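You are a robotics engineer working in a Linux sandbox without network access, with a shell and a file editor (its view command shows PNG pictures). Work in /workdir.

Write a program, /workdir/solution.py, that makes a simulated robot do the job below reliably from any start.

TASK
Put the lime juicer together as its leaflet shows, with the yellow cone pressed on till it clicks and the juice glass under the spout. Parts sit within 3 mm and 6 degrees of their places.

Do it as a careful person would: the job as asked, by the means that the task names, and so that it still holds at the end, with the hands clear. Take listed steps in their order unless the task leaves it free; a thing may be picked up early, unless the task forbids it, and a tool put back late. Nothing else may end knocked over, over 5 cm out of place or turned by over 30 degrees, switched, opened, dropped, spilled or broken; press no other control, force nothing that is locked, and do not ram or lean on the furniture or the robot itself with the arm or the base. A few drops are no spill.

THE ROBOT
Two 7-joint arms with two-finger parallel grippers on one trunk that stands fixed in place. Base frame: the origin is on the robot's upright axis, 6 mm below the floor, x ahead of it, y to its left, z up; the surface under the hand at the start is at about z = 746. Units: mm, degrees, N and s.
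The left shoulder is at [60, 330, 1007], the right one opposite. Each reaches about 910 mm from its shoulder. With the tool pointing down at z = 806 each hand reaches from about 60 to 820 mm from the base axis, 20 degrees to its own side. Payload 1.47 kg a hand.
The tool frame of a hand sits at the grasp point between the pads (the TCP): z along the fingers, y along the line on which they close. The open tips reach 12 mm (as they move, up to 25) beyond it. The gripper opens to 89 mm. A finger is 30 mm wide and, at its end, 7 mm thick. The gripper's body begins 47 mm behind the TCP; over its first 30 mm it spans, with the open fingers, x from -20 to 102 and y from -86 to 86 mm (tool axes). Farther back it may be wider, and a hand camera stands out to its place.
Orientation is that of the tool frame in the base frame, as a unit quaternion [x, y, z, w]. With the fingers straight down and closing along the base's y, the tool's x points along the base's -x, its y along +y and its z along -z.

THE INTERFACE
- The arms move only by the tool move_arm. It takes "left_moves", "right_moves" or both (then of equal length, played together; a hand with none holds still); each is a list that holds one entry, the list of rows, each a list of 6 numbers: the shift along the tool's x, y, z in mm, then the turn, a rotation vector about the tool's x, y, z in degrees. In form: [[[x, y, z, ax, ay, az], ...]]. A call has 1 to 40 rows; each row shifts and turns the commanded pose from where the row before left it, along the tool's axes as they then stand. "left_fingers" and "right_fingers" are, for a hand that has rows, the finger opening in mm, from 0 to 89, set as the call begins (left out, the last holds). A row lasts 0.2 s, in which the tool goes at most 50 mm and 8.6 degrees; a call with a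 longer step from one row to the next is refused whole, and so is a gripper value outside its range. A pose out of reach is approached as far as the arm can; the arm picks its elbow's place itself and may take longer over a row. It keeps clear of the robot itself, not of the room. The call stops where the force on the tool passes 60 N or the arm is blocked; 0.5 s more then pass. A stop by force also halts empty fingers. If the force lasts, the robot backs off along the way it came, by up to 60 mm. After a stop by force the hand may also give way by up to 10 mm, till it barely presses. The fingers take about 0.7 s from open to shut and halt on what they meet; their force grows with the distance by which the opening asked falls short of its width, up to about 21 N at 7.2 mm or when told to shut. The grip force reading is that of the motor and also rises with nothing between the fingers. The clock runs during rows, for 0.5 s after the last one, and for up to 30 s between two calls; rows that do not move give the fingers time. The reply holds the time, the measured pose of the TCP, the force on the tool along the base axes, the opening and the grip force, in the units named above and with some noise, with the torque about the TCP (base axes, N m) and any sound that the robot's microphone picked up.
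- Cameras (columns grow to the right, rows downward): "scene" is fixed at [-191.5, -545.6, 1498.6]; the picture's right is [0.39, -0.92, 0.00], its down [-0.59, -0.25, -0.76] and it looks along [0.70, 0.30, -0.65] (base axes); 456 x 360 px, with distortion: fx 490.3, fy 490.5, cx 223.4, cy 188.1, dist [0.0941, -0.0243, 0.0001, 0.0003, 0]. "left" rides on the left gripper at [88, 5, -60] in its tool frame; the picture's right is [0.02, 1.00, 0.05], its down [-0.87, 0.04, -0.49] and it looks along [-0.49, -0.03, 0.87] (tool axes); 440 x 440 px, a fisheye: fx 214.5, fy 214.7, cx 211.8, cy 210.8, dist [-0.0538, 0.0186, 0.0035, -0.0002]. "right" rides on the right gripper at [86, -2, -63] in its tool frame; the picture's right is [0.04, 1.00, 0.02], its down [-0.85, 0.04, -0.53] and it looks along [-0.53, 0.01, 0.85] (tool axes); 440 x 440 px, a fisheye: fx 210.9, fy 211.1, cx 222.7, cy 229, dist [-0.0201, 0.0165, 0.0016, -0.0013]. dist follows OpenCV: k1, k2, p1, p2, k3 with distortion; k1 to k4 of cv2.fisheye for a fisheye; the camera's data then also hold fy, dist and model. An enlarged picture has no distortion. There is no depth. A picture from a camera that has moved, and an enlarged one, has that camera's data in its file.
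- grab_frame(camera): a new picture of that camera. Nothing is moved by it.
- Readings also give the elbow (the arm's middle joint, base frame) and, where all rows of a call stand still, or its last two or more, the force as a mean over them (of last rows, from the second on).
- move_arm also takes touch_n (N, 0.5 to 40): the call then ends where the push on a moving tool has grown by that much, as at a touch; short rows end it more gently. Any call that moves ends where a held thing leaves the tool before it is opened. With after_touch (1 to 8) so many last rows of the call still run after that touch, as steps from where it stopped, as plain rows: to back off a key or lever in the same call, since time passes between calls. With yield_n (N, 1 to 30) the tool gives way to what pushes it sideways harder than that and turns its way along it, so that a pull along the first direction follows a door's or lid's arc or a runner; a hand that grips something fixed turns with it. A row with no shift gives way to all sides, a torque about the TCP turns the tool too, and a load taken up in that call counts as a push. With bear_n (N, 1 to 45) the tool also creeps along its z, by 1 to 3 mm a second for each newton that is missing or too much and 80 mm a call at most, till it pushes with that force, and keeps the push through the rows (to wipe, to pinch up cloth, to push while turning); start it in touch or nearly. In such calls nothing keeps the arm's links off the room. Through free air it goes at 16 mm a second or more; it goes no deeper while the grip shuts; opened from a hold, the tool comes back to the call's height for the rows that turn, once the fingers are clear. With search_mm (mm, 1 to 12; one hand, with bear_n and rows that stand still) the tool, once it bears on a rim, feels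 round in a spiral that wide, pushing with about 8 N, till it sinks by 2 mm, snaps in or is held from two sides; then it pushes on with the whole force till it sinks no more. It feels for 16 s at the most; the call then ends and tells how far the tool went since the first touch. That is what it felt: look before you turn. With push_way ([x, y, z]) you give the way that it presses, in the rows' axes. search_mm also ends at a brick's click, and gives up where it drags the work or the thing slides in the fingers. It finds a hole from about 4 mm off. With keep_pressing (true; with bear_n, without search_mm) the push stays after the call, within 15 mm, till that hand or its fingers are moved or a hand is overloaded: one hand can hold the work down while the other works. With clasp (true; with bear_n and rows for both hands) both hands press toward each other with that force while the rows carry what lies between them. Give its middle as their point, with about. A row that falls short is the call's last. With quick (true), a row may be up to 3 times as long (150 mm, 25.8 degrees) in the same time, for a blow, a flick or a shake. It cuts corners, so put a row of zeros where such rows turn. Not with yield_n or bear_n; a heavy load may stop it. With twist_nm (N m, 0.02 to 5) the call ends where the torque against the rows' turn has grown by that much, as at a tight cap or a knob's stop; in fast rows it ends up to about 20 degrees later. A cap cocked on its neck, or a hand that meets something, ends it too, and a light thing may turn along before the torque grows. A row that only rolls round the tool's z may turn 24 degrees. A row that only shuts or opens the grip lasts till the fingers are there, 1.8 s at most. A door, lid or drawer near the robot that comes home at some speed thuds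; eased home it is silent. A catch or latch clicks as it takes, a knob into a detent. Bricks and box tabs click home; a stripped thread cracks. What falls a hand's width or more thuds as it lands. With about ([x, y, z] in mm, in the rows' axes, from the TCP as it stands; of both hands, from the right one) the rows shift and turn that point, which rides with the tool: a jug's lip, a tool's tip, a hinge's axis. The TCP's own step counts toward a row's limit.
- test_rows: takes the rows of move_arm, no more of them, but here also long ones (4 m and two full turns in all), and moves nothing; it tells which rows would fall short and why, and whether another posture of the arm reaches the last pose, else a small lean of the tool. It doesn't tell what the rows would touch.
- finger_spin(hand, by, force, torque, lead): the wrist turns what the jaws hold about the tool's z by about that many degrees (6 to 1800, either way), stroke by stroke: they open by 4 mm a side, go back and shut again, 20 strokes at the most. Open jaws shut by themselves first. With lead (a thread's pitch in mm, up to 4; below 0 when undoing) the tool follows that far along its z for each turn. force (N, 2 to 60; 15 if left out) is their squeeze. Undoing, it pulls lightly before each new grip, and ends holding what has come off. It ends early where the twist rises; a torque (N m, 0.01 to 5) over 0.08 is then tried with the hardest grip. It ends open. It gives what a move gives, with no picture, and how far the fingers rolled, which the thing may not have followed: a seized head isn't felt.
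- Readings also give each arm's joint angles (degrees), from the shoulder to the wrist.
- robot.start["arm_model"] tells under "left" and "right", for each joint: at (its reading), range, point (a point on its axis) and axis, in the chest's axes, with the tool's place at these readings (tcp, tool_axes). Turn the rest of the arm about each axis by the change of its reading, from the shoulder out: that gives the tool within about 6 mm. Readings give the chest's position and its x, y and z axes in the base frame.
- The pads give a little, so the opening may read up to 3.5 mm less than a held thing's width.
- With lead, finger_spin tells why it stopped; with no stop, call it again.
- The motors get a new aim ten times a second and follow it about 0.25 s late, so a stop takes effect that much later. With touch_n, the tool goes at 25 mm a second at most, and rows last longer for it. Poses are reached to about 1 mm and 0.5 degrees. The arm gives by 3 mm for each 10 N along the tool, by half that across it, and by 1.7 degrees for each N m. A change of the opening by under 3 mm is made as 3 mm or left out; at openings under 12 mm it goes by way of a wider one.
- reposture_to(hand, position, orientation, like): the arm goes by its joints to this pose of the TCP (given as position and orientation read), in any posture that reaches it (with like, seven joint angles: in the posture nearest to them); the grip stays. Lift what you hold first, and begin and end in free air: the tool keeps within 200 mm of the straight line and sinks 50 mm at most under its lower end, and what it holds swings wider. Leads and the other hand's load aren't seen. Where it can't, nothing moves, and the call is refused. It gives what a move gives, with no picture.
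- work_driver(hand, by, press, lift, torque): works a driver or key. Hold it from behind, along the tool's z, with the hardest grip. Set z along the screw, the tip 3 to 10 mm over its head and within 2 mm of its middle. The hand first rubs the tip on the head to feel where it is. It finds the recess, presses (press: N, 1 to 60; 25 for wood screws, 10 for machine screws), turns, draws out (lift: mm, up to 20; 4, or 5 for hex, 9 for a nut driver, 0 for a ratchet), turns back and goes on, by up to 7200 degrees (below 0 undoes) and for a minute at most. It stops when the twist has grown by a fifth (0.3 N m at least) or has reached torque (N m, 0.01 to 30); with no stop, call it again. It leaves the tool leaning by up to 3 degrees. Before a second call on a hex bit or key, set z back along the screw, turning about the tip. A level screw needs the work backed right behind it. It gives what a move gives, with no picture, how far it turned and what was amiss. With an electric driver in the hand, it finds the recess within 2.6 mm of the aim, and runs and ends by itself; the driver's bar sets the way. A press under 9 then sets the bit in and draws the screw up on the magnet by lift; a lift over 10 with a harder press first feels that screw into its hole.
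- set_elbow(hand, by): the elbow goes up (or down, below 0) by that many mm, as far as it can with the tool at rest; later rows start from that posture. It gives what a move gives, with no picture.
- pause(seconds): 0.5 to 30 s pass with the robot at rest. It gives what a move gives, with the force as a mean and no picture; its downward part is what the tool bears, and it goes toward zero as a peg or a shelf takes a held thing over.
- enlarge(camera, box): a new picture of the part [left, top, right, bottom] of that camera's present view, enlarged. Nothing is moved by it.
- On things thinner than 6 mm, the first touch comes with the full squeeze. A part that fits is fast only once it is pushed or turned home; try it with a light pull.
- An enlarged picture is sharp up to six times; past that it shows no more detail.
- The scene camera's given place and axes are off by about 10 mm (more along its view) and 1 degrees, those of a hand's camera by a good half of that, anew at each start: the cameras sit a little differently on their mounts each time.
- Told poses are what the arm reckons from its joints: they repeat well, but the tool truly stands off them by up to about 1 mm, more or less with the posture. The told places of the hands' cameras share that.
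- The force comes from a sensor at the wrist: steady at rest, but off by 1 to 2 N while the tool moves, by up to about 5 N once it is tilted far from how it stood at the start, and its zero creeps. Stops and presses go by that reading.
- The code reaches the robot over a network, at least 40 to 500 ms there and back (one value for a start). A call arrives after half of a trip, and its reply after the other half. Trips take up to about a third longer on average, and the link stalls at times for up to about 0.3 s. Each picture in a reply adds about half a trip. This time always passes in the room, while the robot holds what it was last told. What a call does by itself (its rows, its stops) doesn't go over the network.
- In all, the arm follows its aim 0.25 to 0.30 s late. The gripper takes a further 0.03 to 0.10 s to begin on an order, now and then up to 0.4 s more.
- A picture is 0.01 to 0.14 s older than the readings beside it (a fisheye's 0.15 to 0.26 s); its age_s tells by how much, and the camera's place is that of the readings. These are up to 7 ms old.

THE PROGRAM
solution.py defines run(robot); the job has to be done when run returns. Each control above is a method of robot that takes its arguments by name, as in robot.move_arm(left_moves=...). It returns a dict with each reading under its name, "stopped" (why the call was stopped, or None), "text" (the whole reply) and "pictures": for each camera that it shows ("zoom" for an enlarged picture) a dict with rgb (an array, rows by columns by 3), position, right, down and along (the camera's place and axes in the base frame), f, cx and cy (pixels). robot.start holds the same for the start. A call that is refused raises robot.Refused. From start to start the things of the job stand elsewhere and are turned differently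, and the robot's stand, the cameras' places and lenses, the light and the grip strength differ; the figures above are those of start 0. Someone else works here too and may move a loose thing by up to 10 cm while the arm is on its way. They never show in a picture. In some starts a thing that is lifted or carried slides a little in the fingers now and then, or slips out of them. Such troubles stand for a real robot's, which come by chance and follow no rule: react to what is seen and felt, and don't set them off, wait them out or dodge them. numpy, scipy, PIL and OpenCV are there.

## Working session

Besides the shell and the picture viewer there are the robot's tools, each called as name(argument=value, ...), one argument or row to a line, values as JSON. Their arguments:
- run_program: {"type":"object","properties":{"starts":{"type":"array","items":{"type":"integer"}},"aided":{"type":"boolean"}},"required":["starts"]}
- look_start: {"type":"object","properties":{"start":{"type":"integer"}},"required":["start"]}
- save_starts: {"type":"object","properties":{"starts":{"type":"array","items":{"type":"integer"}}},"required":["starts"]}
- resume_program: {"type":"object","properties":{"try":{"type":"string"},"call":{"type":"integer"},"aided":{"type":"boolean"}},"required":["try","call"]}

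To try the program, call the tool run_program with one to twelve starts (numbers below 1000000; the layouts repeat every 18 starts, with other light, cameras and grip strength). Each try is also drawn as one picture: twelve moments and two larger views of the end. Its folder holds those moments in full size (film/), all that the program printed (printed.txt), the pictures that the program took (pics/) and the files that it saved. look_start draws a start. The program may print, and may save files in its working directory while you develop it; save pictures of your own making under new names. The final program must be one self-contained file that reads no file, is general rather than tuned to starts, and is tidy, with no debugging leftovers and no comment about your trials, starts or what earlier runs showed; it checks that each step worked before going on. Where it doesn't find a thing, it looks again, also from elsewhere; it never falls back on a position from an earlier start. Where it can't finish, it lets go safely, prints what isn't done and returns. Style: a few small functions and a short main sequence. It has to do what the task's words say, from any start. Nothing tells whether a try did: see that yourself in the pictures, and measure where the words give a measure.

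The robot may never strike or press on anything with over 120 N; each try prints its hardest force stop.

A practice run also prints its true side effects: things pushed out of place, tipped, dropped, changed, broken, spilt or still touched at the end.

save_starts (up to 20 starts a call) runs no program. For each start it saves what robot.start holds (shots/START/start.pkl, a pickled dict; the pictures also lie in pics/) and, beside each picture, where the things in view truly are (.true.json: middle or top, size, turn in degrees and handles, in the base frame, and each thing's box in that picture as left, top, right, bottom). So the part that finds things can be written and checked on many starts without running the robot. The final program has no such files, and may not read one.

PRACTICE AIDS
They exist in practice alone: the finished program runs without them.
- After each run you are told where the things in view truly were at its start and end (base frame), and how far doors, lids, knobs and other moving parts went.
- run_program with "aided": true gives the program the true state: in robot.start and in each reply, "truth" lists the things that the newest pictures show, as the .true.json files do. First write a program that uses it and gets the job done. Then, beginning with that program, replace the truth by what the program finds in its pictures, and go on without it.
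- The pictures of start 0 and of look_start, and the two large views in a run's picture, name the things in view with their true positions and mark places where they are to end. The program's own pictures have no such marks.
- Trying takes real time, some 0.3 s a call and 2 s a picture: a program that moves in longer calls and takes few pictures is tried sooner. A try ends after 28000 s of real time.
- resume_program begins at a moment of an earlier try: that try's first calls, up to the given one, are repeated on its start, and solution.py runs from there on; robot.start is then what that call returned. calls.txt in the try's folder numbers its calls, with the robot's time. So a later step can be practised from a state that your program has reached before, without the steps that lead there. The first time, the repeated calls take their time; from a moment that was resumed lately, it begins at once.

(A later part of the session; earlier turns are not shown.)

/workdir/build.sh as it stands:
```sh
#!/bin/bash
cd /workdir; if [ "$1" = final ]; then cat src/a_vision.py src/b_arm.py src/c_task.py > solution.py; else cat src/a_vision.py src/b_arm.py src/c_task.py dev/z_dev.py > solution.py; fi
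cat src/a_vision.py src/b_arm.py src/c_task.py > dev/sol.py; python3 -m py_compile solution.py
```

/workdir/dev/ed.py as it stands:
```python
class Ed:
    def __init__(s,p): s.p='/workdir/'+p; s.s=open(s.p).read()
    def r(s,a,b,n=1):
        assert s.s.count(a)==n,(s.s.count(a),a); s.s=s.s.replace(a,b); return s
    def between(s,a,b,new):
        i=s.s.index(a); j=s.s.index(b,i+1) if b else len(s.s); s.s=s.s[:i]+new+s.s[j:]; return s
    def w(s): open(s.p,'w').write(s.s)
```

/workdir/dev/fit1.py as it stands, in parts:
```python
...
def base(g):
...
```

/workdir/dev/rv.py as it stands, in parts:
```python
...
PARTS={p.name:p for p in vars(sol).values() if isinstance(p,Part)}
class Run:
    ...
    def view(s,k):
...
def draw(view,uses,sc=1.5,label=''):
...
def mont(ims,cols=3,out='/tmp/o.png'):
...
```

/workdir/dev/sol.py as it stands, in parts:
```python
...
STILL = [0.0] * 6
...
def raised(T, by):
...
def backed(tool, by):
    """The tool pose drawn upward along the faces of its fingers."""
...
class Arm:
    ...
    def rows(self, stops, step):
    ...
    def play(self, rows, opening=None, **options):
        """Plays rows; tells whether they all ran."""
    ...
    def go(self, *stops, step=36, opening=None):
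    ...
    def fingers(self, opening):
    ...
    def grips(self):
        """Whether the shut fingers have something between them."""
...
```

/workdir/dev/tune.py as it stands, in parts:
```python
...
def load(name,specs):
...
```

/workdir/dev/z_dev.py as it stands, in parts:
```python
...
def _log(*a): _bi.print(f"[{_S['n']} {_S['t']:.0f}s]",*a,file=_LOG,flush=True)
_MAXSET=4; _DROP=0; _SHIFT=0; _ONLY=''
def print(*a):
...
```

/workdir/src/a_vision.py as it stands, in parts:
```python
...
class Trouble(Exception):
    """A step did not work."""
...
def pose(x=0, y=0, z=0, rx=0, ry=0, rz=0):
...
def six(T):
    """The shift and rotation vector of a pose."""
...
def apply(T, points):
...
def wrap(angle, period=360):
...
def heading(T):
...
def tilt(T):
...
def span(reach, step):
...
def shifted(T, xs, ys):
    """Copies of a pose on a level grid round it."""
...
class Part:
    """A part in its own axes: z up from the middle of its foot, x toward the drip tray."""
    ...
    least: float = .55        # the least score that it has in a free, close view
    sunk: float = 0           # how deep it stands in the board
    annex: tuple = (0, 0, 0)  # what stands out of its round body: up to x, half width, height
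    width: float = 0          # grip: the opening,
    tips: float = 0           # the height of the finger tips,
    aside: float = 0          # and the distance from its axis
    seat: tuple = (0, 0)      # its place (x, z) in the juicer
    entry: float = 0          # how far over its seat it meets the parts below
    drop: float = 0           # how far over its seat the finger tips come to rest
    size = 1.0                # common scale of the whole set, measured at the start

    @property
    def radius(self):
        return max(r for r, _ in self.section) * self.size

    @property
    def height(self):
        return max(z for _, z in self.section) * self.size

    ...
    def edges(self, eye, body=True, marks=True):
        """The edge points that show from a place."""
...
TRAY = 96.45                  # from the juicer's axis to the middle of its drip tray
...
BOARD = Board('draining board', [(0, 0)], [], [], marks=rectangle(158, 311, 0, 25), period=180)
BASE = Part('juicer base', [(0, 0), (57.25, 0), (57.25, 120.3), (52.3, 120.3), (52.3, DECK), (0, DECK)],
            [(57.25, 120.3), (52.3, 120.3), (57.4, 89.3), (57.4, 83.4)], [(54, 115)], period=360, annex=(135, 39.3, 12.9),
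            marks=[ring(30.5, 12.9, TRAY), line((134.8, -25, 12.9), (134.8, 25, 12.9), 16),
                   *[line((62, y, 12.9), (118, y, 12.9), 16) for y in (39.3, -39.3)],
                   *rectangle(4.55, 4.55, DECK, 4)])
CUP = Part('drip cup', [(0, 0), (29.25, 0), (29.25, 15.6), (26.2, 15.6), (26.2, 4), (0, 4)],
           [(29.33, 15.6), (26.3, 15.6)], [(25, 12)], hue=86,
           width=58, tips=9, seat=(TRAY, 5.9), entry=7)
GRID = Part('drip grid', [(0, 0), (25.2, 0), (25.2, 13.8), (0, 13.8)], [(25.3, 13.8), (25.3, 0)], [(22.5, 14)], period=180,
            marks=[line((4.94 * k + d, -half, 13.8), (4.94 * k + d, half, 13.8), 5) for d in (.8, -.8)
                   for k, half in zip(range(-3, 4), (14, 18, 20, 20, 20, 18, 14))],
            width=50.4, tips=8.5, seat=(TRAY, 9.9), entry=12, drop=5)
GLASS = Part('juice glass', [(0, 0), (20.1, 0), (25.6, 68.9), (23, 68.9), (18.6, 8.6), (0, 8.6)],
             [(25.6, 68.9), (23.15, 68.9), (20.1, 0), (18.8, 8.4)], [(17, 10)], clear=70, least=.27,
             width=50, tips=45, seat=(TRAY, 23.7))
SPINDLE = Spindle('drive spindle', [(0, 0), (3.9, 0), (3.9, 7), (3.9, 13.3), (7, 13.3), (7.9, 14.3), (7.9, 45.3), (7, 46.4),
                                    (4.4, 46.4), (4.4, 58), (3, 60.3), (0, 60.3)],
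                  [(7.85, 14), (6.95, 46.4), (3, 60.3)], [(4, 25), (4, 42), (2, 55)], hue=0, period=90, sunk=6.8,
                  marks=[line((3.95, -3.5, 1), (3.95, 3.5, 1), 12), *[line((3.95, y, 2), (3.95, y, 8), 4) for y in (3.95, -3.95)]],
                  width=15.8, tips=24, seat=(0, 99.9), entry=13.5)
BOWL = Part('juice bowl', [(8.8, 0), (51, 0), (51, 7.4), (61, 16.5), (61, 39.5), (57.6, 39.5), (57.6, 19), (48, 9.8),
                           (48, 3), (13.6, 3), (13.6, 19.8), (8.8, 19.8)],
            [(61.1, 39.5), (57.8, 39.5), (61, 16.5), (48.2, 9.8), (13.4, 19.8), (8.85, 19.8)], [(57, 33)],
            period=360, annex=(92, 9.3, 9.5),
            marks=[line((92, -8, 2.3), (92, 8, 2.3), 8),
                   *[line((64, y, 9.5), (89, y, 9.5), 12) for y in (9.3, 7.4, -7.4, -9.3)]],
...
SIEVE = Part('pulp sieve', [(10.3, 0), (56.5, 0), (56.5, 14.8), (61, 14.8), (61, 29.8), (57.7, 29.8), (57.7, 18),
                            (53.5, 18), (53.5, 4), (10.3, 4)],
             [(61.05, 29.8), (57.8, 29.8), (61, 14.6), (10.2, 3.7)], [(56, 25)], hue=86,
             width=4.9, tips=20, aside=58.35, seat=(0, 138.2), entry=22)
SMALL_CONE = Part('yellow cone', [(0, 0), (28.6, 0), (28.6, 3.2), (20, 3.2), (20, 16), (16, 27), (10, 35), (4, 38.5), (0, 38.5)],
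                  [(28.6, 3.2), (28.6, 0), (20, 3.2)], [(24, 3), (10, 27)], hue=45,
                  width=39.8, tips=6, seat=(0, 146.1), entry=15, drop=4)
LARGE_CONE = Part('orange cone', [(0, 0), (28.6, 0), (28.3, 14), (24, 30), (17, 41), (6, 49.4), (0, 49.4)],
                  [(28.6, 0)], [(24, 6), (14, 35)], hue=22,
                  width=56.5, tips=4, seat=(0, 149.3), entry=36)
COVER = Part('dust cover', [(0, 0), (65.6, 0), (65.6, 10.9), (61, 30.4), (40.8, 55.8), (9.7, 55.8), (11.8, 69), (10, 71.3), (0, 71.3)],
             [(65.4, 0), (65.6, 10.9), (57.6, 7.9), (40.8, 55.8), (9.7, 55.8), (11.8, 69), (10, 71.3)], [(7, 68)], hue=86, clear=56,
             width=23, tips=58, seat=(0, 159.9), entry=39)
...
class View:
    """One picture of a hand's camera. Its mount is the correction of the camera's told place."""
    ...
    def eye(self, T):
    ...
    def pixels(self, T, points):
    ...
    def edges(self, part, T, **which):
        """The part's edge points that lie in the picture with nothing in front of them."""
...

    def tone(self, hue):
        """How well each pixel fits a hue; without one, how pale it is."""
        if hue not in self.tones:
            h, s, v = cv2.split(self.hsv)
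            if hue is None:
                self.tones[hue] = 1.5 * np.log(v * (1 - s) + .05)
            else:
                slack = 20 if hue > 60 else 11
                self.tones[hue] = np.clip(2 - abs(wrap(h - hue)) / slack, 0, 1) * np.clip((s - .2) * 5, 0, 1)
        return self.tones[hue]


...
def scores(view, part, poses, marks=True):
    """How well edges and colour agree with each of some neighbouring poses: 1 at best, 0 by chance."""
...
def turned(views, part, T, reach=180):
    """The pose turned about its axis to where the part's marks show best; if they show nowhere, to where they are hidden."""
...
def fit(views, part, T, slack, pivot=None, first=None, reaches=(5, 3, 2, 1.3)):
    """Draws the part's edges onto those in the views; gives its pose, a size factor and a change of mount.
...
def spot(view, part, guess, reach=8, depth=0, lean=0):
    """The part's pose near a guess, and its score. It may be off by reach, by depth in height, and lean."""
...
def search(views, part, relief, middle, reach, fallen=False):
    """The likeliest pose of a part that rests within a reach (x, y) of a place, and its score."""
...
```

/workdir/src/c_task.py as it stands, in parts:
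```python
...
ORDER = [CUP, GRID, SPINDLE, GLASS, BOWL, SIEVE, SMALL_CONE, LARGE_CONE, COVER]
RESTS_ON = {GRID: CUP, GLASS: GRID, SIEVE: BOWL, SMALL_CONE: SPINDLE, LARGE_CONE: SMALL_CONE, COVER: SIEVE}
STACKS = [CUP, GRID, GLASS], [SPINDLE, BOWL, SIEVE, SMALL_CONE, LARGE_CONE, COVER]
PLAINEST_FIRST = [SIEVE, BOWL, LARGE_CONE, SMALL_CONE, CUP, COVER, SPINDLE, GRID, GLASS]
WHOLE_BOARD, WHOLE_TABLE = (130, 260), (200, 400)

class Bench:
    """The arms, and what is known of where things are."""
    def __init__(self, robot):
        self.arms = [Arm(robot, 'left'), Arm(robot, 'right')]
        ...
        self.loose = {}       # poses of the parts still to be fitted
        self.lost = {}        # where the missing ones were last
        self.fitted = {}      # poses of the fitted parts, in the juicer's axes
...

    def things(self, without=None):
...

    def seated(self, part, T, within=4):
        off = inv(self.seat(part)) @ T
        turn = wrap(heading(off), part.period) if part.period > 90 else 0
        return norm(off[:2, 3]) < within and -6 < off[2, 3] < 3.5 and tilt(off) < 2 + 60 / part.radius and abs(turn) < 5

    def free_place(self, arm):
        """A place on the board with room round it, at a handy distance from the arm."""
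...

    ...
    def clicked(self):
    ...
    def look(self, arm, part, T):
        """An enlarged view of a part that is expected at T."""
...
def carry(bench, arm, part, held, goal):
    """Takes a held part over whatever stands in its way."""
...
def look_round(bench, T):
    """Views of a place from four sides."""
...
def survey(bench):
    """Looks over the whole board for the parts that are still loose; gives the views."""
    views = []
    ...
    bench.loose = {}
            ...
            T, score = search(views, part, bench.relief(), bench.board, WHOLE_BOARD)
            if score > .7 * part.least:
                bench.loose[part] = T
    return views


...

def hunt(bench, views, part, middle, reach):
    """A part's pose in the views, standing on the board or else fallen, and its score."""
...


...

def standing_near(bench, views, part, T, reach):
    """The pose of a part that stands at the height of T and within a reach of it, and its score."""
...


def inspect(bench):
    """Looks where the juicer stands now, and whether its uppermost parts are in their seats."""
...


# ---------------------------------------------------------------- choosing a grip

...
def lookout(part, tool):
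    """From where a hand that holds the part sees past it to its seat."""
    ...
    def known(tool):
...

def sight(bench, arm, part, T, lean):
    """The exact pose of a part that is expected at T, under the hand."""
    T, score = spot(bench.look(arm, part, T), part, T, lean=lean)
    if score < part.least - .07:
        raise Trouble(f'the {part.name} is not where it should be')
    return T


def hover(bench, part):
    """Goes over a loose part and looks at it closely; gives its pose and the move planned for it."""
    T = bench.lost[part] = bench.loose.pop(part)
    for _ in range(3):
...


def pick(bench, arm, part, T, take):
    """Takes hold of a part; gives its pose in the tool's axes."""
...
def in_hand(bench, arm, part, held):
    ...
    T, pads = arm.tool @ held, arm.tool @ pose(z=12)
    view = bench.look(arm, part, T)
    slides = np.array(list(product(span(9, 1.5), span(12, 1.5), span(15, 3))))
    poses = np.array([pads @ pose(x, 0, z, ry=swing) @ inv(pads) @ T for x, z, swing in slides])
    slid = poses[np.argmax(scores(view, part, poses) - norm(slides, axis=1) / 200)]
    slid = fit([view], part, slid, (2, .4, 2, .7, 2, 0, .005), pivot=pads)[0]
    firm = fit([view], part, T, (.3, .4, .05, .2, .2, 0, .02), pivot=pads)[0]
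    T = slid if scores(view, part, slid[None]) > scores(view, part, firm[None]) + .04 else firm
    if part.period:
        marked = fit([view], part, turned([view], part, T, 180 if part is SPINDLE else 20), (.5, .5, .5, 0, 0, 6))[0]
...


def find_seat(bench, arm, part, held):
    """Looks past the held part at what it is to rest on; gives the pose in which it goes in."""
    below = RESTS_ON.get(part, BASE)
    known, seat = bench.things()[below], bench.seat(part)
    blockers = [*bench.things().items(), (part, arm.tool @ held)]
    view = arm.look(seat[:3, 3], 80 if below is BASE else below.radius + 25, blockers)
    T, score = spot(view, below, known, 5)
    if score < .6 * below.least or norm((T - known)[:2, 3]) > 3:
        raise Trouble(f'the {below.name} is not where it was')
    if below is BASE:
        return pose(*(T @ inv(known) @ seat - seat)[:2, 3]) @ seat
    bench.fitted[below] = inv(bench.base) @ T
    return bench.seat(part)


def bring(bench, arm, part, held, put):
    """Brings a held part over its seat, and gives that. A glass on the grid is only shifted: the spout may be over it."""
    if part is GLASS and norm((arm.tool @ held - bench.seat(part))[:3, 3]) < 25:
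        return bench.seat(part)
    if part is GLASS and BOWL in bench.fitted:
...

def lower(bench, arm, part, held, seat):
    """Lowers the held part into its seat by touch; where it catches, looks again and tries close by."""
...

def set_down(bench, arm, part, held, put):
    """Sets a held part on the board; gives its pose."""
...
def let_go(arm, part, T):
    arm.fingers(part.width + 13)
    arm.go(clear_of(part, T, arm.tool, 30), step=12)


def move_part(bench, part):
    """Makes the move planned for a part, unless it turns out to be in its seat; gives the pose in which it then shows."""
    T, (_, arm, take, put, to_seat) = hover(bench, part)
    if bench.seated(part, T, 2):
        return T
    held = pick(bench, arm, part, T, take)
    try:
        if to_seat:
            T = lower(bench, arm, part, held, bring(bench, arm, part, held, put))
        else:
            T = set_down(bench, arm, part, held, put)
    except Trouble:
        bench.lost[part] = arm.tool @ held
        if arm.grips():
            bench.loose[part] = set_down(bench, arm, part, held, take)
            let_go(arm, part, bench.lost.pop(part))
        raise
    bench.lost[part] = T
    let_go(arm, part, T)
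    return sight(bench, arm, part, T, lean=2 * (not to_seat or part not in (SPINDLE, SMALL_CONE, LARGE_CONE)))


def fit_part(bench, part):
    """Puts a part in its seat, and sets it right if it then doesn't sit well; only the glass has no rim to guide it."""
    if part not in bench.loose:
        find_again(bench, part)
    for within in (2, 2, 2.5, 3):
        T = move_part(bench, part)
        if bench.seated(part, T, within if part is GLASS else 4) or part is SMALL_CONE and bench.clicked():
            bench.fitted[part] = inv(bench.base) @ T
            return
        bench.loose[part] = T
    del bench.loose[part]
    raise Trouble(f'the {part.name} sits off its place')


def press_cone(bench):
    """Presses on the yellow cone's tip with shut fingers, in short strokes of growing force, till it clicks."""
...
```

```bash
cd /workdir/dev && export OMP_NUM_THREADS=1 && cat > slides.py <<'E'
from rv import *
np.set_printoptions(precision=1,suppress=True)
TN={'yellow cone':'small cone','orange cone':'large cone'}
for d in sorted(glob.glob('/workdir/runs/0*')):
    if int(d[14:17])<int(sys.argv[1]) or not os.path.exists(d+'/views.pkl'): continue
    V=pickle.load(open(d+'/views.pkl','rb')); prev=None
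    for k,v in enumerate(V):
        if v.get('hand') is None or not v['uses']: prev=None; continue
        part=PARTS[v['uses'][-1][0]]; Part.size=v['size']; tool,held=v['hand']
        if prev is not None: held=prev
        first=prev is None; prev=held
        t=v['truth'].get(TN.get(part.name,part.name))
        if not t: continue
        c=np.array(t['centre'])-pose(rz=t['yaw']-90)[:3,0]*part.size*{'juice bowl':15.5}.get(t['name'],0)
        e=apply(inv(tool),c[None])[0]-(held@pose(z=part.height/2))[:3,3]
        est=(inv(tool)@v['uses'][-1][1]@pose(z=part.height/2)-held@pose(z=part.height/2))[:3,3]
        if (norm(e)>2.5 or t['tilt']>2) and (first or part is SPINDLE): print(d[14:],k,part.name,'true',e,'tilt',t['tilt'],'est',est,f"{tilt(v['uses'][-1][1]):.0f} s{v['uses'][-1][2]:.2f}",[b for b,T in v['blockers']][-1])
E
python3 slides.py 14; cd ..; python3 dev/rv.py 023_23:27 28 023_21:47
```

```text
016_start3 21 drive spindle true [-2.7  0.   6.5] tilt 1 est [-3.4  0.1  7.1] 1 s0.78 15.2
016_start5 26 drive spindle true [-3.1  0.8  6.5] tilt 0 est [-2.4  0.2  6.4] 0 s0.72 15.6
016_start5 27 drive spindle true [-3.2  0.5  6.5] tilt 0 est [-2.2  0.2  6. ] 0 s0.68 15.6
018_start8 38 juice bowl true [-0.8  0.2  2.8] tilt 0 est [-0.3 -0.9  2.8] 1 s0.61 25.9
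019_start8 90 juice glass true [-3.1  0.   3.2] tilt 0 est [ 0.3 -0.2  0.4] 3 s0.40 49.7
023_start18 24 drip cup true [-2.4  0.9  0.2] tilt 0 est [ 0.5  0.2 -0.5] 0 s0.68 57.5
023_start23 27 drive spindle true [ 1.2 -1.  22.4] tilt 1 est [ 5.  -1.9 12.6] 5 s0.38 8.8
023_start23 28 drive spindle true [ 2.5 -0.3 23.2] tilt 8 est [ 8.1 -1.4 16.4] 4 s0.65 8.8
023_start23 29 drive spindle true [ 4.6 -0.4 22.7] tilt 9 est [ 5.6 -1.3 20.7] 8 s0.64 8.8
023_start23 30 drive spindle true [ 3.9  0.  22.3] tilt 1 est [ 5.7 -1.2 19.9] 0 s0.71 8.8
023_start23 31 drive spindle true [ 4.8 -0.6 22.4] tilt 1 est [ 3.6 -0.9 22.4] 1 s0.76 8.8
023_start23 69 dust cover true [-0.4  2.7 -1.2] tilt 4 est [0.  1.3 0.4] 1 s0.54 23.2
```

View /tmp/o.png

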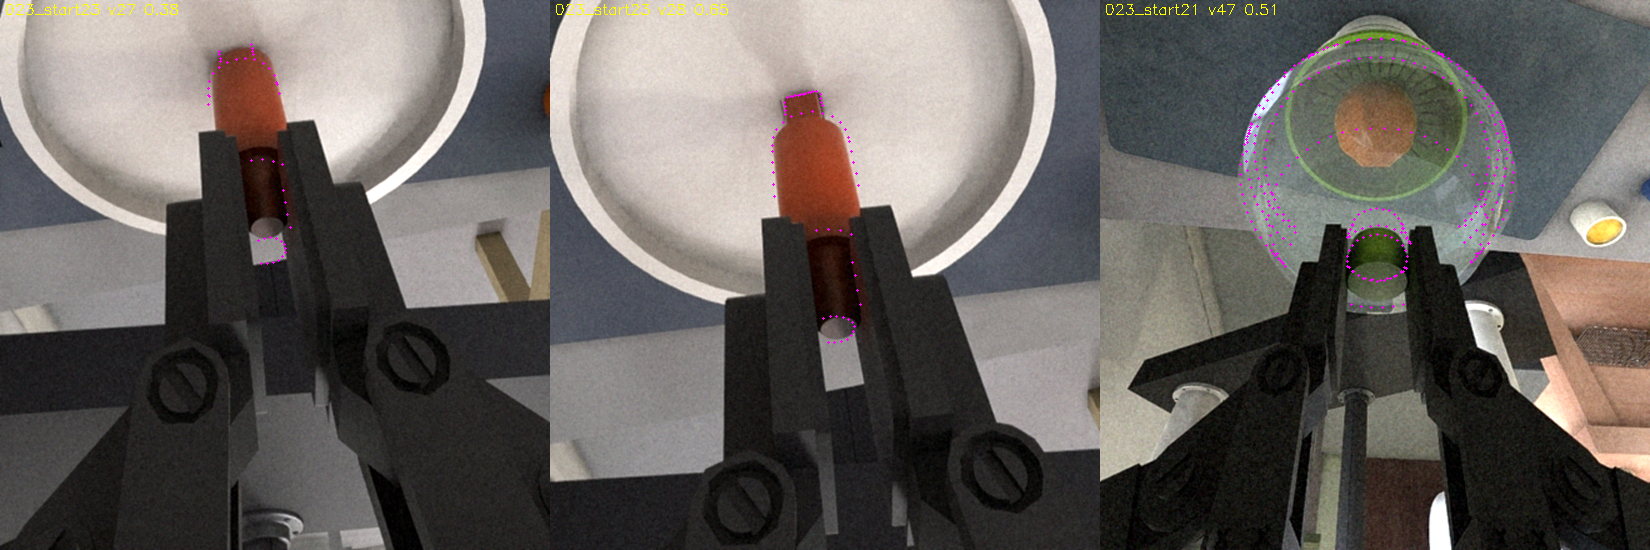

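```bash
cd /workdir/dev && export OMP_NUM_THREADS=1 && cat > errs.py <<'E'
"""mean close-view sighting error per run and arm, in camera-facing axes (x = along tool x)"""
from rv import *
import re
np.set_printoptions(precision=1,suppress=True)
for d in sorted(glob.glob('/workdir/runs/0*')):
    if int(d[14:17])<int(sys.argv[1]) or not os.path.exists(d+'/views.pkl'): continue
    V=pickle.load(open(d+'/views.pkl','rb')); E={}
    for l in open(d+'/log.txt'):
        m=re.search(r'spot (.*) v(\d+) score (\S+) .*ERR \[(.*?)\]',l)
        if not m or float(m[3])<.5: continue
        v=V[int(m[2])]; e=np.array(m[4].split(),float)
        if np.allclose(v['mount'],np.eye(4)) or norm(e)>8: continue
        tool=v['blockers'][-1][1]; E.setdefault(str(np.round(six(v['mount']),1)),[]).append(np.r_[pose(rz=-heading(tool))[:3,:3]@e,e[:2]])
    for k,e in E.items(): print(d[14:],k,len(e),'mean',np.mean(e,0),'sd',np.std(e,0)[:2])
E
python3 errs.py 18
```

```text
018_start6 [ 3.4 -4.6  2.2 -0.6 -0.1  0.1] 7 mean [ 0.5 -0.1 -1.  -0.2  0.7] sd [0.3 0.4]
018_start6 [-1.4  0.2 -5.6 -0.4 -0.3 -0.7] 4 mean [-0.3  0.2 -1.5 -0.2  0.1] sd [0.7 0.7]
018_start7 [ 4.4 -3.1 -4.2  0.8  0.5  0.2] 22 mean [0.3 0.  0.1 0.3 0. ] sd [0.5 0.4]
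018_start7 [ -6.6   1.6 -12.5  -0.3  -0.3  -0. ] 9 mean [ 0.5 -0.  -0.1  0.4  0.3] sd [0.5 0.4]
018_start8 [-2.   3.2  5.9  0.2 -0.2  0.8] 15 mean [ 0.4  0.2  0.5  0.1 -0. ] sd [1.  0.9]
018_start8 [ 1.1 -1.5 -3.7  0.6 -0.3  0.1] 7 mean [ 0.4  0.1  0.5  0.2 -0.8] sd [0.3 0.8]
019_start13 [ 7.5  5.2  8.2  0.1 -0.2  0.5] 3 mean [ 0.5  0.5  0.3 -0.4 -0.6] sd [0.2 0.5]
019_start13 [-3.1 -1.3  5.4 -0.5 -0.1  0.4] 15 mean [ 0.3 -0.2  0.3  0.4 -0.3] sd [0.5 0.5]
019_start15 [ 7.  -0.5 -8.6  0.3 -0.7  0.1] 28 mean [-0.3  0.1 -0.7 -0.2 -0.4] sd [0.4 0.4]
019_start8 [-1.2  3.9  5.   0.2 -0.3  0.4] 18 mean [ 0.1 -0.2  0.8  0.2 -0.2] sd [0.5 0.3]
019_start8 [ 1.  -1.6 -3.2  0.5 -0.3 -0. ] 12 mean [ 0.2  0.3  0.8  0.2 -0.2] sd [0.7 0.4]
023_start18 [-5.6  3.1  5.9 -0.2  0.5 -0.1] 8 mean [ 1.4 -0.2 -0.3 -1.9  0.1] sd [1.5 0.7]
023_start18 [ 5.2  5.  -3.5 -0.2  0.1 -0.3] 21 mean [-0.2  0.3 -0.3 -0.3 -0.3] sd [0.5 0.6]
023_start19 [ -4.9   4.  -11.4  -0.5  -0.2  -0. ] 14 mean [-0.1  0.2 -0.3  0.4 -0.2] sd [0.6 0.4]
023_start19 [ 6.7 -0.5 -4.8  0.   0.5 -0.2] 8 mean [ 0.2 -0.  -0.1  0.6  0.1] sd [0.9 0.3]
023_start20 [ 0.9 -3.   6.9  0.2  0.  -0.5] 12 mean [-0.   0.   0.1 -0.1 -0. ] sd [0.4 0.3]
023_start20 [ 1.4 -1.8 -3.7 -0.4 -0.  -0.6] 15 mean [ 0.1 -0.1  0.1  0.1  0.1] sd [0.4 0.3]
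023_start21 [-3.3  0.4  8.6 -0.5  0.2  0.3] 26 mean [ 0.1 -0.  -0.3 -0.1 -0.1] sd [0.5 0.4]
023_start22 [-3.6  8.5 -0.9 -0.1  0.3 -0.1] 15 mean [ 0.   0.1 -0.  -0.   0.7] sd [0.5 0.9]
023_start22 [  5.2  -3.9 -16.7  -0.2  -0.6   0.5] 12 mean [ 0.2 -0.1  0.2  0.1  0.3] sd [0.7 0.4]
023_start23 [-4.1 -5.3 -5.9  0.9  0.3  0.1] 17 mean [-0.5  0.3  0.  -0.   0.3] sd [0.3 0.3]
023_start23 [ -0.1  -0.6 -14.6  -0.3   0.    0.8] 9 mean [-0.4  0.3  0.2 -0.4 -0.1] sd [0.8 0.4]
023_start31 [ -4.9  -1.4 -17.9   0.2   0.   -0.1] 3 mean [ 0.1  0.6  1.  -0.  -0.6] sd [0.6 0.3]
023_start34 [ 2.7  2.5 -5.7 -0.7 -0.4  0.2] 23 mean [ 0.8 -0.1 -0.3  0.1  1.2] sd [0.7 0.8]
023_start34 [-6.  -2.2  0.4 -0.1 -0.3 -0.4] 3 mean [-1.1  0.6 -0.1 -0.8  1.2] sd [0.5 0.6]
```

```bash
cd /workdir/dev && export OMP_NUM_THREADS=1 && cat > t_tray.py <<'E'
from rv import *
import re
np.set_printoptions(precision=1,suppress=True); ims=[]
for d in sorted(glob.glob('/workdir/runs/0*')):
    if int(d[14:17])<int(sys.argv[1]) or not os.path.exists(d+'/views.pkl'): continue
    R=Run(d[14:].replace('start','')); n=0
    for l in open(d+'/log.txt'):
        m=re.search(r'spot juice glass v(\d+) score (\S+) .*ERR \[(.*?)\]',l)
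        if not m: continue
        k=int(m[1]); B=dict((b,T) for b,T in R.V[k]['blockers']); G=R.V[k]['uses'][-1][1]
        if 'juicer base' not in B or norm((inv(B['juicer base'])@G)[:2,3]-(96,0))>15: continue
        n+=1
        if n>2: break
        v=R.view(k); known=B['juicer base']; T,s=spot(v,BASE,known,6); tray=T@pose(TRAY*Part.size)
        t=R.V[k]['truth']['juicer base']; true=np.array(t['centre'][:2])+pose(rz=t['yaw']-90)[:2,0]*57.55*Part.size
        print(d[14:],k,f'{s:.2f} n{len(v.edges(BASE,T))} shift',(tray-known@pose(TRAY*Part.size))[:2,3],f'turn {wrap(heading(T)-heading(known)):.1f} tray err',tray[:2,3]-true,'glass err',m[3],'rel',(inv(tray)@G)[:2,3])
        if n==2: ims.append(draw(v,[(BASE.name,T),(GLASS.name,G)],.8))
mont(ims[:8],4)
E
python3 t_tray.py 19
```

```text
019_start13 44 0.68 n71 shift [0.8 0.4] turn -0.1 tray err [1. 0.] glass err 1.1 0.4 0.1 rel [0.3 0.5]
019_start15 35 0.77 n118 shift [ 0.9 -0.3] turn 0.1 tray err [ 0.6 -0.5] glass err -0.3 -0.3 -0.6 rel [ 0.1 -0.9]
019_start15 60 0.89 n149 shift [ 0.9 -0.2] turn 0.1 tray err [ 0.5 -0.4] glass err -1.  -0.6 -0.4 rel [4.3 1.7]
019_start8 48 0.58 n59 shift [0.3 0.8] turn -0.2 tray err [0.4 0. ] glass err 0.8 0.7 0.9 rel [0.8 1.4]
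019_start8 66 0.76 n138 shift [1.1 0.7] turn -0.8 tray err [ 0.5 -0.5] glass err 0.8 0.  1.4 rel [3.  2.2]
023_start18 38 0.86 n118 shift [ 0.  -0.1] turn 0.1 tray err [-0.1 -0.3] glass err -1.   0.1  0.  rel [-0.6 -0.3]
023_start19 46 0.81 n118 shift [ 0.3 -0.4] turn -0.3 tray err [ 0.8 -1.1] glass err  0.3 -0.7  0.2 rel [ 0.3 -0.5]
023_start20 33 0.76 n116 shift [0.4 0.8] turn -0.2 tray err [0.3 1.3] glass err -0.1  0.   0.  rel [0.5 0.2]
023_start20 46 0.80 n134 shift [0.1 0. ] turn 0.1 tray err [-0.1  0.5] glass err -0.6 -1.  -0.  rel [0.7 0.4]
023_start21 27 0.84 n134 shift [ 0.5 -0.4] turn 0.0 tray err [ 0.2 -0.9] glass err -0.3  0.1 -0.6 rel [-0.5 -0.3]
023_start21 40 0.83 n157 shift [ 0.  -0.2] turn 0.1 tray err [-0.3 -0.7] glass err -1.   0.3 -0.6 rel [-0.4 -0.1]
023_start22 31 0.82 n114 shift [-0.4 -0.2] turn 0.0 tray err [0.1 0.7] glass err -1.4  0.8  0.6 rel [-1.1 -0.4]
023_start22 44 0.97 n158 shift [ 0.5 -0. ] turn 0.1 tray err [1.  0.9] glass err -0.9  0.7  0.6 rel [-0.8 -0.2]
023_start23 49 0.80 n118 shift [1.1 0.1] turn 0.1 tray err [ 0.7 -0.2] glass err  0.5 -0.3  0.1 rel [ 0.8 -1.3]
023_start23 62 0.83 n153 shift [1.6 0. ] turn 0.2 tray err [ 1.1 -0.3] glass err  0.6 -0.2  0.1 rel [ 1.2 -1.6]
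023_start34 33 0.79 n118 shift [0.8 0.2] turn 0.1 tray err [0.6 1.1] glass err -0.1  1.3 -0.4 rel [-0.8 -0.2]
023_start34 46 0.71 n119 shift [0.5 0.1] turn 0.1 tray err [0.3 1. ] glass err -0.5  1.3 -0.4 rel [-0.6 -0.3]
```

View /tmp/o.png

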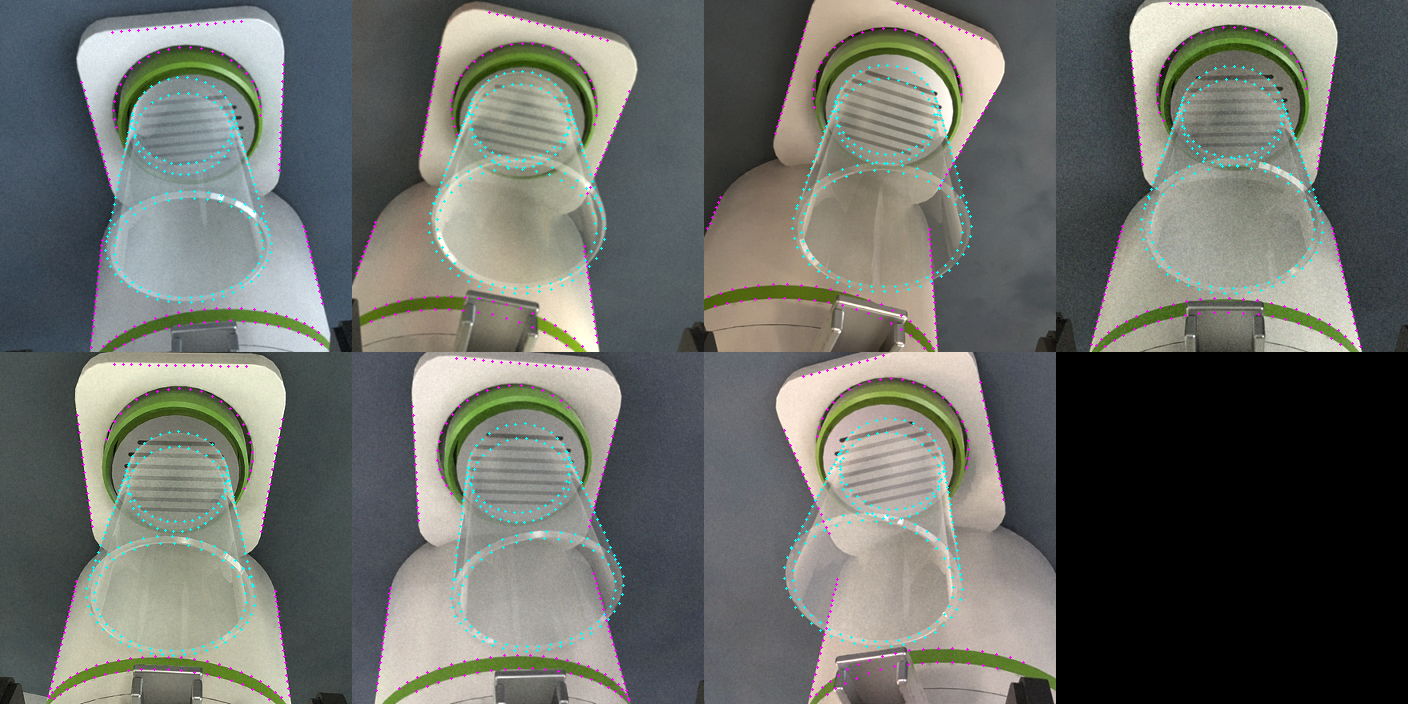

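```bash
cd /workdir
python3 - <<'E'
import sys; sys.path.insert(0,'dev')
from ed import Ed
Ed('src/a_vision.py').r('''    drop: float = 0           # how far over its seat the finger tips come to rest
''','''    drop: float = 0           # how far over its seat the finger tips come to rest
    play: float = 5           # how far off it may show in its seat; less where no rim guides it
''').r('''seat=(TRAY, 23.7))''','''seat=(TRAY, 23.7), play=2)''').r('''    def tone(self, hue):''','''    def forget(self, things):
        """Blanks the edges of known things, so that they aren't taken for those of another."""
        for part, T in things.items():
            edges = self.edges(part, T)
            ends = [self.pixels(T, edges[:, :3] + d * edges[:, 3:]) for d in (-2.5, 2.5)]
            cv2.polylines(self.grain, np.int32(np.stack(ends, 1).round()), False, 0, 3)

    def tone(self, hue):''').w()
Ed('src/c_task.py').r('''def seated(self, part, T, within=4):''','''def seated(self, part, T, leeway=0):''').r(
'''        return norm(off[:2, 3]) < within and -6 < off[2, 3] < 3.5 and tilt(off) < 2 + 60 / part.radius and abs(turn) < 5''',
'''        return (norm(off[:2, 3]) < part.play + leeway and -6 < off[2, 3] < 3.5
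                and tilt(off) < 2 + 60 / part.radius and abs(turn) < 5)''').r(
'''WHOLE_BOARD, WHOLE_TABLE = (130, 260), (200, 400)''','''WHOLE_BOARD = 130, 260''').r(
'''that are still loose; gives the views."""''','''that are still loose."""''').r(
'''            if score > .7 * part.least:
                bench.loose[part] = T
    return views
''','''            if score > .55 * part.least:
                bench.loose[part] = T
''').between('def hunt(bench','def standing_near','''def hunt(bench, views, part, place):
    """A part's pose round a place, standing on the board or else fallen, and its score."""
    relief = bench.relief()
    for view in views:
        view.forget({BOARD: bench.board, **bench.things()})
    upright = search(views, part, relief, place, (130, 130))
    if upright[1] > part.least + .2:
        return upright
    fallen = search(views, part, relief, place, (65, 65), fallen=True)
    return fallen if fallen[1] > upright[1] + .03 else upright


def find_again(bench, part):
    """Looks for a missing part: where it seems to stand, where it was last, and then farther and farther off."""
    survey(bench)
    last = bench.lost.get(part, bench.board)
    all_over = sorted(bench.board @ shifted(pose(), (-110, 80), (-285, -95, 95, 285)), key=lambda T: norm((T - last)[:2, 3]))
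    for T in [bench.loose.pop(part)] * 1 + [last, *all_over] if part in bench.loose else [last, *all_over]:
        place = pose(*T[:2, 3], (T[2, 3] + bench.board[2, 3]) / 2, rz=heading(bench.board))
        T, score = hunt(bench, look_round(bench, place), part, place)
        if score > .2 + part.least / 2:
            bench.loose[part] = T
            return
    raise Trouble(f'the {part.name} is not in sight')


'''.replace('''    for T in [bench.loose.pop(part)] * 1 + [last, *all_over] if part in bench.loose else [last, *all_over]:''','''    likely = [bench.loose.pop(part)] if part in bench.loose else []
    for T in [*likely, last, *all_over]:''')).between('def inspect(bench):','# ---------------------------------------------------------------- choosing a grip','''def follow_juicer(bench, views):
    """Finds the juicer again by its uppermost rim, in case it was moved."""
    rims = [BASE, *[part for part in (BOWL, SIEVE, COVER) if part in bench.last]][-2:]
    known = {part: bench.things().get(part, bench.seat(part)) for part in rims}
    seen = {part: standing_near(bench, views, part, known[part], 130) for part in rims}
    top = max(rims, key=lambda part: seen[part][1])
    shift = (seen[top][0] - known[top])[:2, 3]
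    if seen[top][1] > .8 * top.least and norm(shift) > 2:
        bench.base = fit(views, BASE, turned(views, BASE, pose(*shift) @ bench.base), (.3, .3, 0, 0, 0, 2))[0]


def check_stack(bench, views, stack):
    """Notes whether the last part that was brought to a stack is in its seat."""
    for part in reversed([part for part in stack if part in bench.last]):
        T, score = standing_near(bench, views, part, bench.seat(part), 0)
        if part is not GLASS:
            T = fit(views, part, T, (1.5, 1.5, 1.5, 1, 1))[0]
        if score > (.6 if part in bench.fitted else 1) * part.least and bench.seated(part, T, leeway=2):
            bench.fitted.setdefault(part, inv(bench.base) @ T)
            bench.loose.pop(part, None)
        elif part in bench.fitted:
            bench.last[part] = bench.base @ bench.fitted.pop(part)
        elif part in bench.loose:
            continue
        return


def inspect(bench):
    views = look_round(bench, bench.base @ pose(30, 0, 70))
    follow_juicer(bench, views)
    views.sort(key=lambda view: -view.eye(bench.base)[0])
    check_stack(bench, views[:2], [CUP, GRID, GLASS])
    check_stack(bench, views, [SPINDLE, BOWL, SIEVE, SMALL_CONE, LARGE_CONE, COVER])


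''').r('''STACKS = [CUP, GRID, GLASS], [SPINDLE, BOWL, SIEVE, SMALL_CONE, LARGE_CONE, COVER]
''','').r('''        self.lost = {}        # where the missing ones were last''','''        self.last = {}        # where the parts that a hand went for were last known to be''').r(
'''    T, score = spot(bench.look(arm, part, T), part, T, lean=lean)
    if score < part.least - .07:
        raise Trouble(f'the {part.name} is not where it should be')
    return T
''','''    view = bench.look(arm, part, T)
    T, score = spot(view, part, T, lean=lean)
    if score < part.least - .07:
        raise Trouble(f'the {part.name} is not where it should be')
    if bench.on_grid(part, T):
        relocate(bench, view, BASE, T)
    return T
''').r('''def sight(bench''','''def relocate(bench, view, thing, near):
    """Corrects the place of the base or of a fitted part by how far it shows shifted near a pose."""
    known = bench.things()[thing]
    T, score = spot(view, thing, known, 6)
    shift = pose(*(T @ inv(known) @ near - near)[:2, 3])
    if score < .6 * thing.least or norm(shift[:2, 3]) > 6:
        raise Trouble(f'the {thing.name} is not where it was')
    if thing is BASE:
        bench.base = shift @ known
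    else:
        bench.fitted[thing] = inv(bench.base) @ shift @ known


def sight(bench''').r('''    def free_place(self''','''    def on_grid(self, part, T):
        return part is GLASS and norm((T - self.seat(part))[:3, 3]) < 25

    def free_place(self''').between('def find_seat(','def lower(','''def find_seat(bench, arm, part, held):
    """Looks past the held part at what it is to rest on."""
    seat = bench.seat(part)
    below = [BASE] * (part is GLASS) + [RESTS_ON.get(part, BASE)]
    view = arm.look(seat[:3, 3], below[0].radius + 25, [*bench.things().items(), (part, arm.tool @ held)])
    for thing in below:
        relocate(bench, view, thing, seat)


def bring(bench, arm, part, held, put):
    """Brings a held part over its seat. The glass comes from the side if the spout is already there."""
    if part is GLASS and BOWL in bench.fitted:
        put = pose(*45 * bench.base[:2, 0], -12) @ put
    carry(bench, arm, part, held, lookout(part, put))
    find_seat(bench, arm, part, held)
    arm.go(raised(put, part.entry + 23), step=20)


''').r('''    slides = np.array(list(product(span(9, 1.5), span(12, 1.5), span(15, 3))))''','''    slides = np.array(list(product(span(9, 1.5), np.arange(-9, 27, 1.5), span(15, 3))))''').r(
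'''    T = slid if scores(view, part, slid[None]) > scores(view, part, firm[None]) + .04 else firm
''','''    doubt = .04 + min(norm(six(inv(pads) @ slid @ inv(T) @ pads)), 12) / 120
    T = slid if scores(view, part, slid[None]) > scores(view, part, firm[None]) + doubt else firm
''').r('''    arm.fingers(part.width + 13)
    arm.go(clear_of''','''    arm.play(arm.rows([backed(arm.aim, 1.5)], 9) + [STILL] * 2, part.width + 13)
    arm.go(clear_of''').between('def move_part(','def press_cone(','''def move_part(bench, part):
    """Makes the move planned for a part, unless it turns out to be in its seat; gives the pose in which it then shows."""
    T, (_, arm, take, put, to_seat) = hover(bench, part)
    if bench.seated(part, T):
        return T
    held = pick(bench, arm, part, T, take)
    try:
        if to_seat and not bench.on_grid(part, T):
            bring(bench, arm, part, held, put)
        T = lower(bench, arm, part, held, bench.seat(part)) if to_seat else set_down(bench, arm, part, held, put)
    except Trouble:
        bench.last[part] = arm.tool @ held
        arm.fingers(0)
        if arm.grips():
            bench.loose[part] = set_down(bench, arm, part, held, take)
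            let_go(arm, part, T)
        raise
    bench.last[part] = T
    let_go(arm, part, T)
    return sight(bench, arm, part, T, lean=2 * (not to_seat or part not in (SPINDLE, SMALL_CONE, LARGE_CONE)))


def fit_part(bench, part):
    """Puts a part in its seat, and sets it right if it then doesn't sit well."""
    if part not in bench.loose:
        find_again(bench, part)
    for leeway in (0, 0, .5, 1):
        T = move_part(bench, part)
        if bench.seated(part, T, leeway) or part is SMALL_CONE and bench.clicked():
            bench.fitted[part] = inv(bench.base) @ T
            return
        bench.loose[part] = T
    del bench.loose[part]
    raise Trouble(f'the {part.name} sits off its place')


''').r('''T = bench.lost[part] = bench.loose.pop(part)''','''T = bench.last[part] = bench.loose.pop(part)''').w()
E
grep -n 'lost' src/*.py; ./build.sh; cd dev; cat > t_fp.py <<'E'
"""false-positive scores of hunt in logged hunt rounds: t_fp.py RUN_START:view parts"""
from rv import *
import time
np.set_printoptions(precision=0,suppress=True)
def mkbench(d):
    b=Bench.__new__(Bench); b.base=d['base']; b.board=d['board']; b.loose={PARTS[n]:T for n,T in d['loose'].items()}; b.fitted={PARTS[n]:T for n,T in d['fitted'].items()}; b.last={}; b.bad_grips=[]
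    return b
if __name__=='__main__':
    r,k=sys.argv[1].split(':'); R=Run(r); k=int(k); name,a,d=R.V[k]['hunt']
    for part in [p for p in ORDER if set(p.name.split())&set(sys.argv[2:])]:
        b=mkbench(d); views=[R.view(j) for j in range(k,k+4)]; t=time.time()
        T,s=hunt(b,views,part,a[0]); print(r,part.name,f'{s:.2f}',T[:3,3],f't{tilt(T):.0f} {time.time()-t:.0f}s',flush=True)
E
export OMP_NUM_THREADS=1; (python3 t_fp.py 023_31:44 grid cup spindle glass & python3 t_fp.py 023_31:44 cone bowl sieve cover; wait)
```

```text
src/c_task.py:224:    last = bench.lost.get(part, bench.board)
023_31 drip cup 0.52 [ 497. -137.  782.] t137 27s
023_31 drip grid 0.17 [ 484. -146.  785.] t138 29s
023_31 juice bowl 0.39 [ 532. -191.  918.] t48 57s
023_31 drive spindle 0.27 [463. -29. 739.] t0 27s
023_31 pulp sieve 0.30 [ 570. -259.  790.] t35 38s
023_31 yellow cone 0.28 [ 408. -265.  805.] t102 31s
023_31 juice glass 0.31 [ 589. -108.  876.] t57 51s
023_31 orange cone 0.34 [ 401. -264.  797.] t92 27s
023_31 dust cover 0.34 [ 496. -237.  796.] t47 50s
```

```bash
cd /workdir && sed -i 's/bench.lost.get/bench.last.get/' src/c_task.py && sed -i 's/_MAXSET=4; _DROP=0;/_MAXSET=4; _DROP=.45;/' dev/z_dev.py && ./build.sh && python3 -m pyflakes solution.py 2>/dev/null | head
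```

```text
(no output)
```

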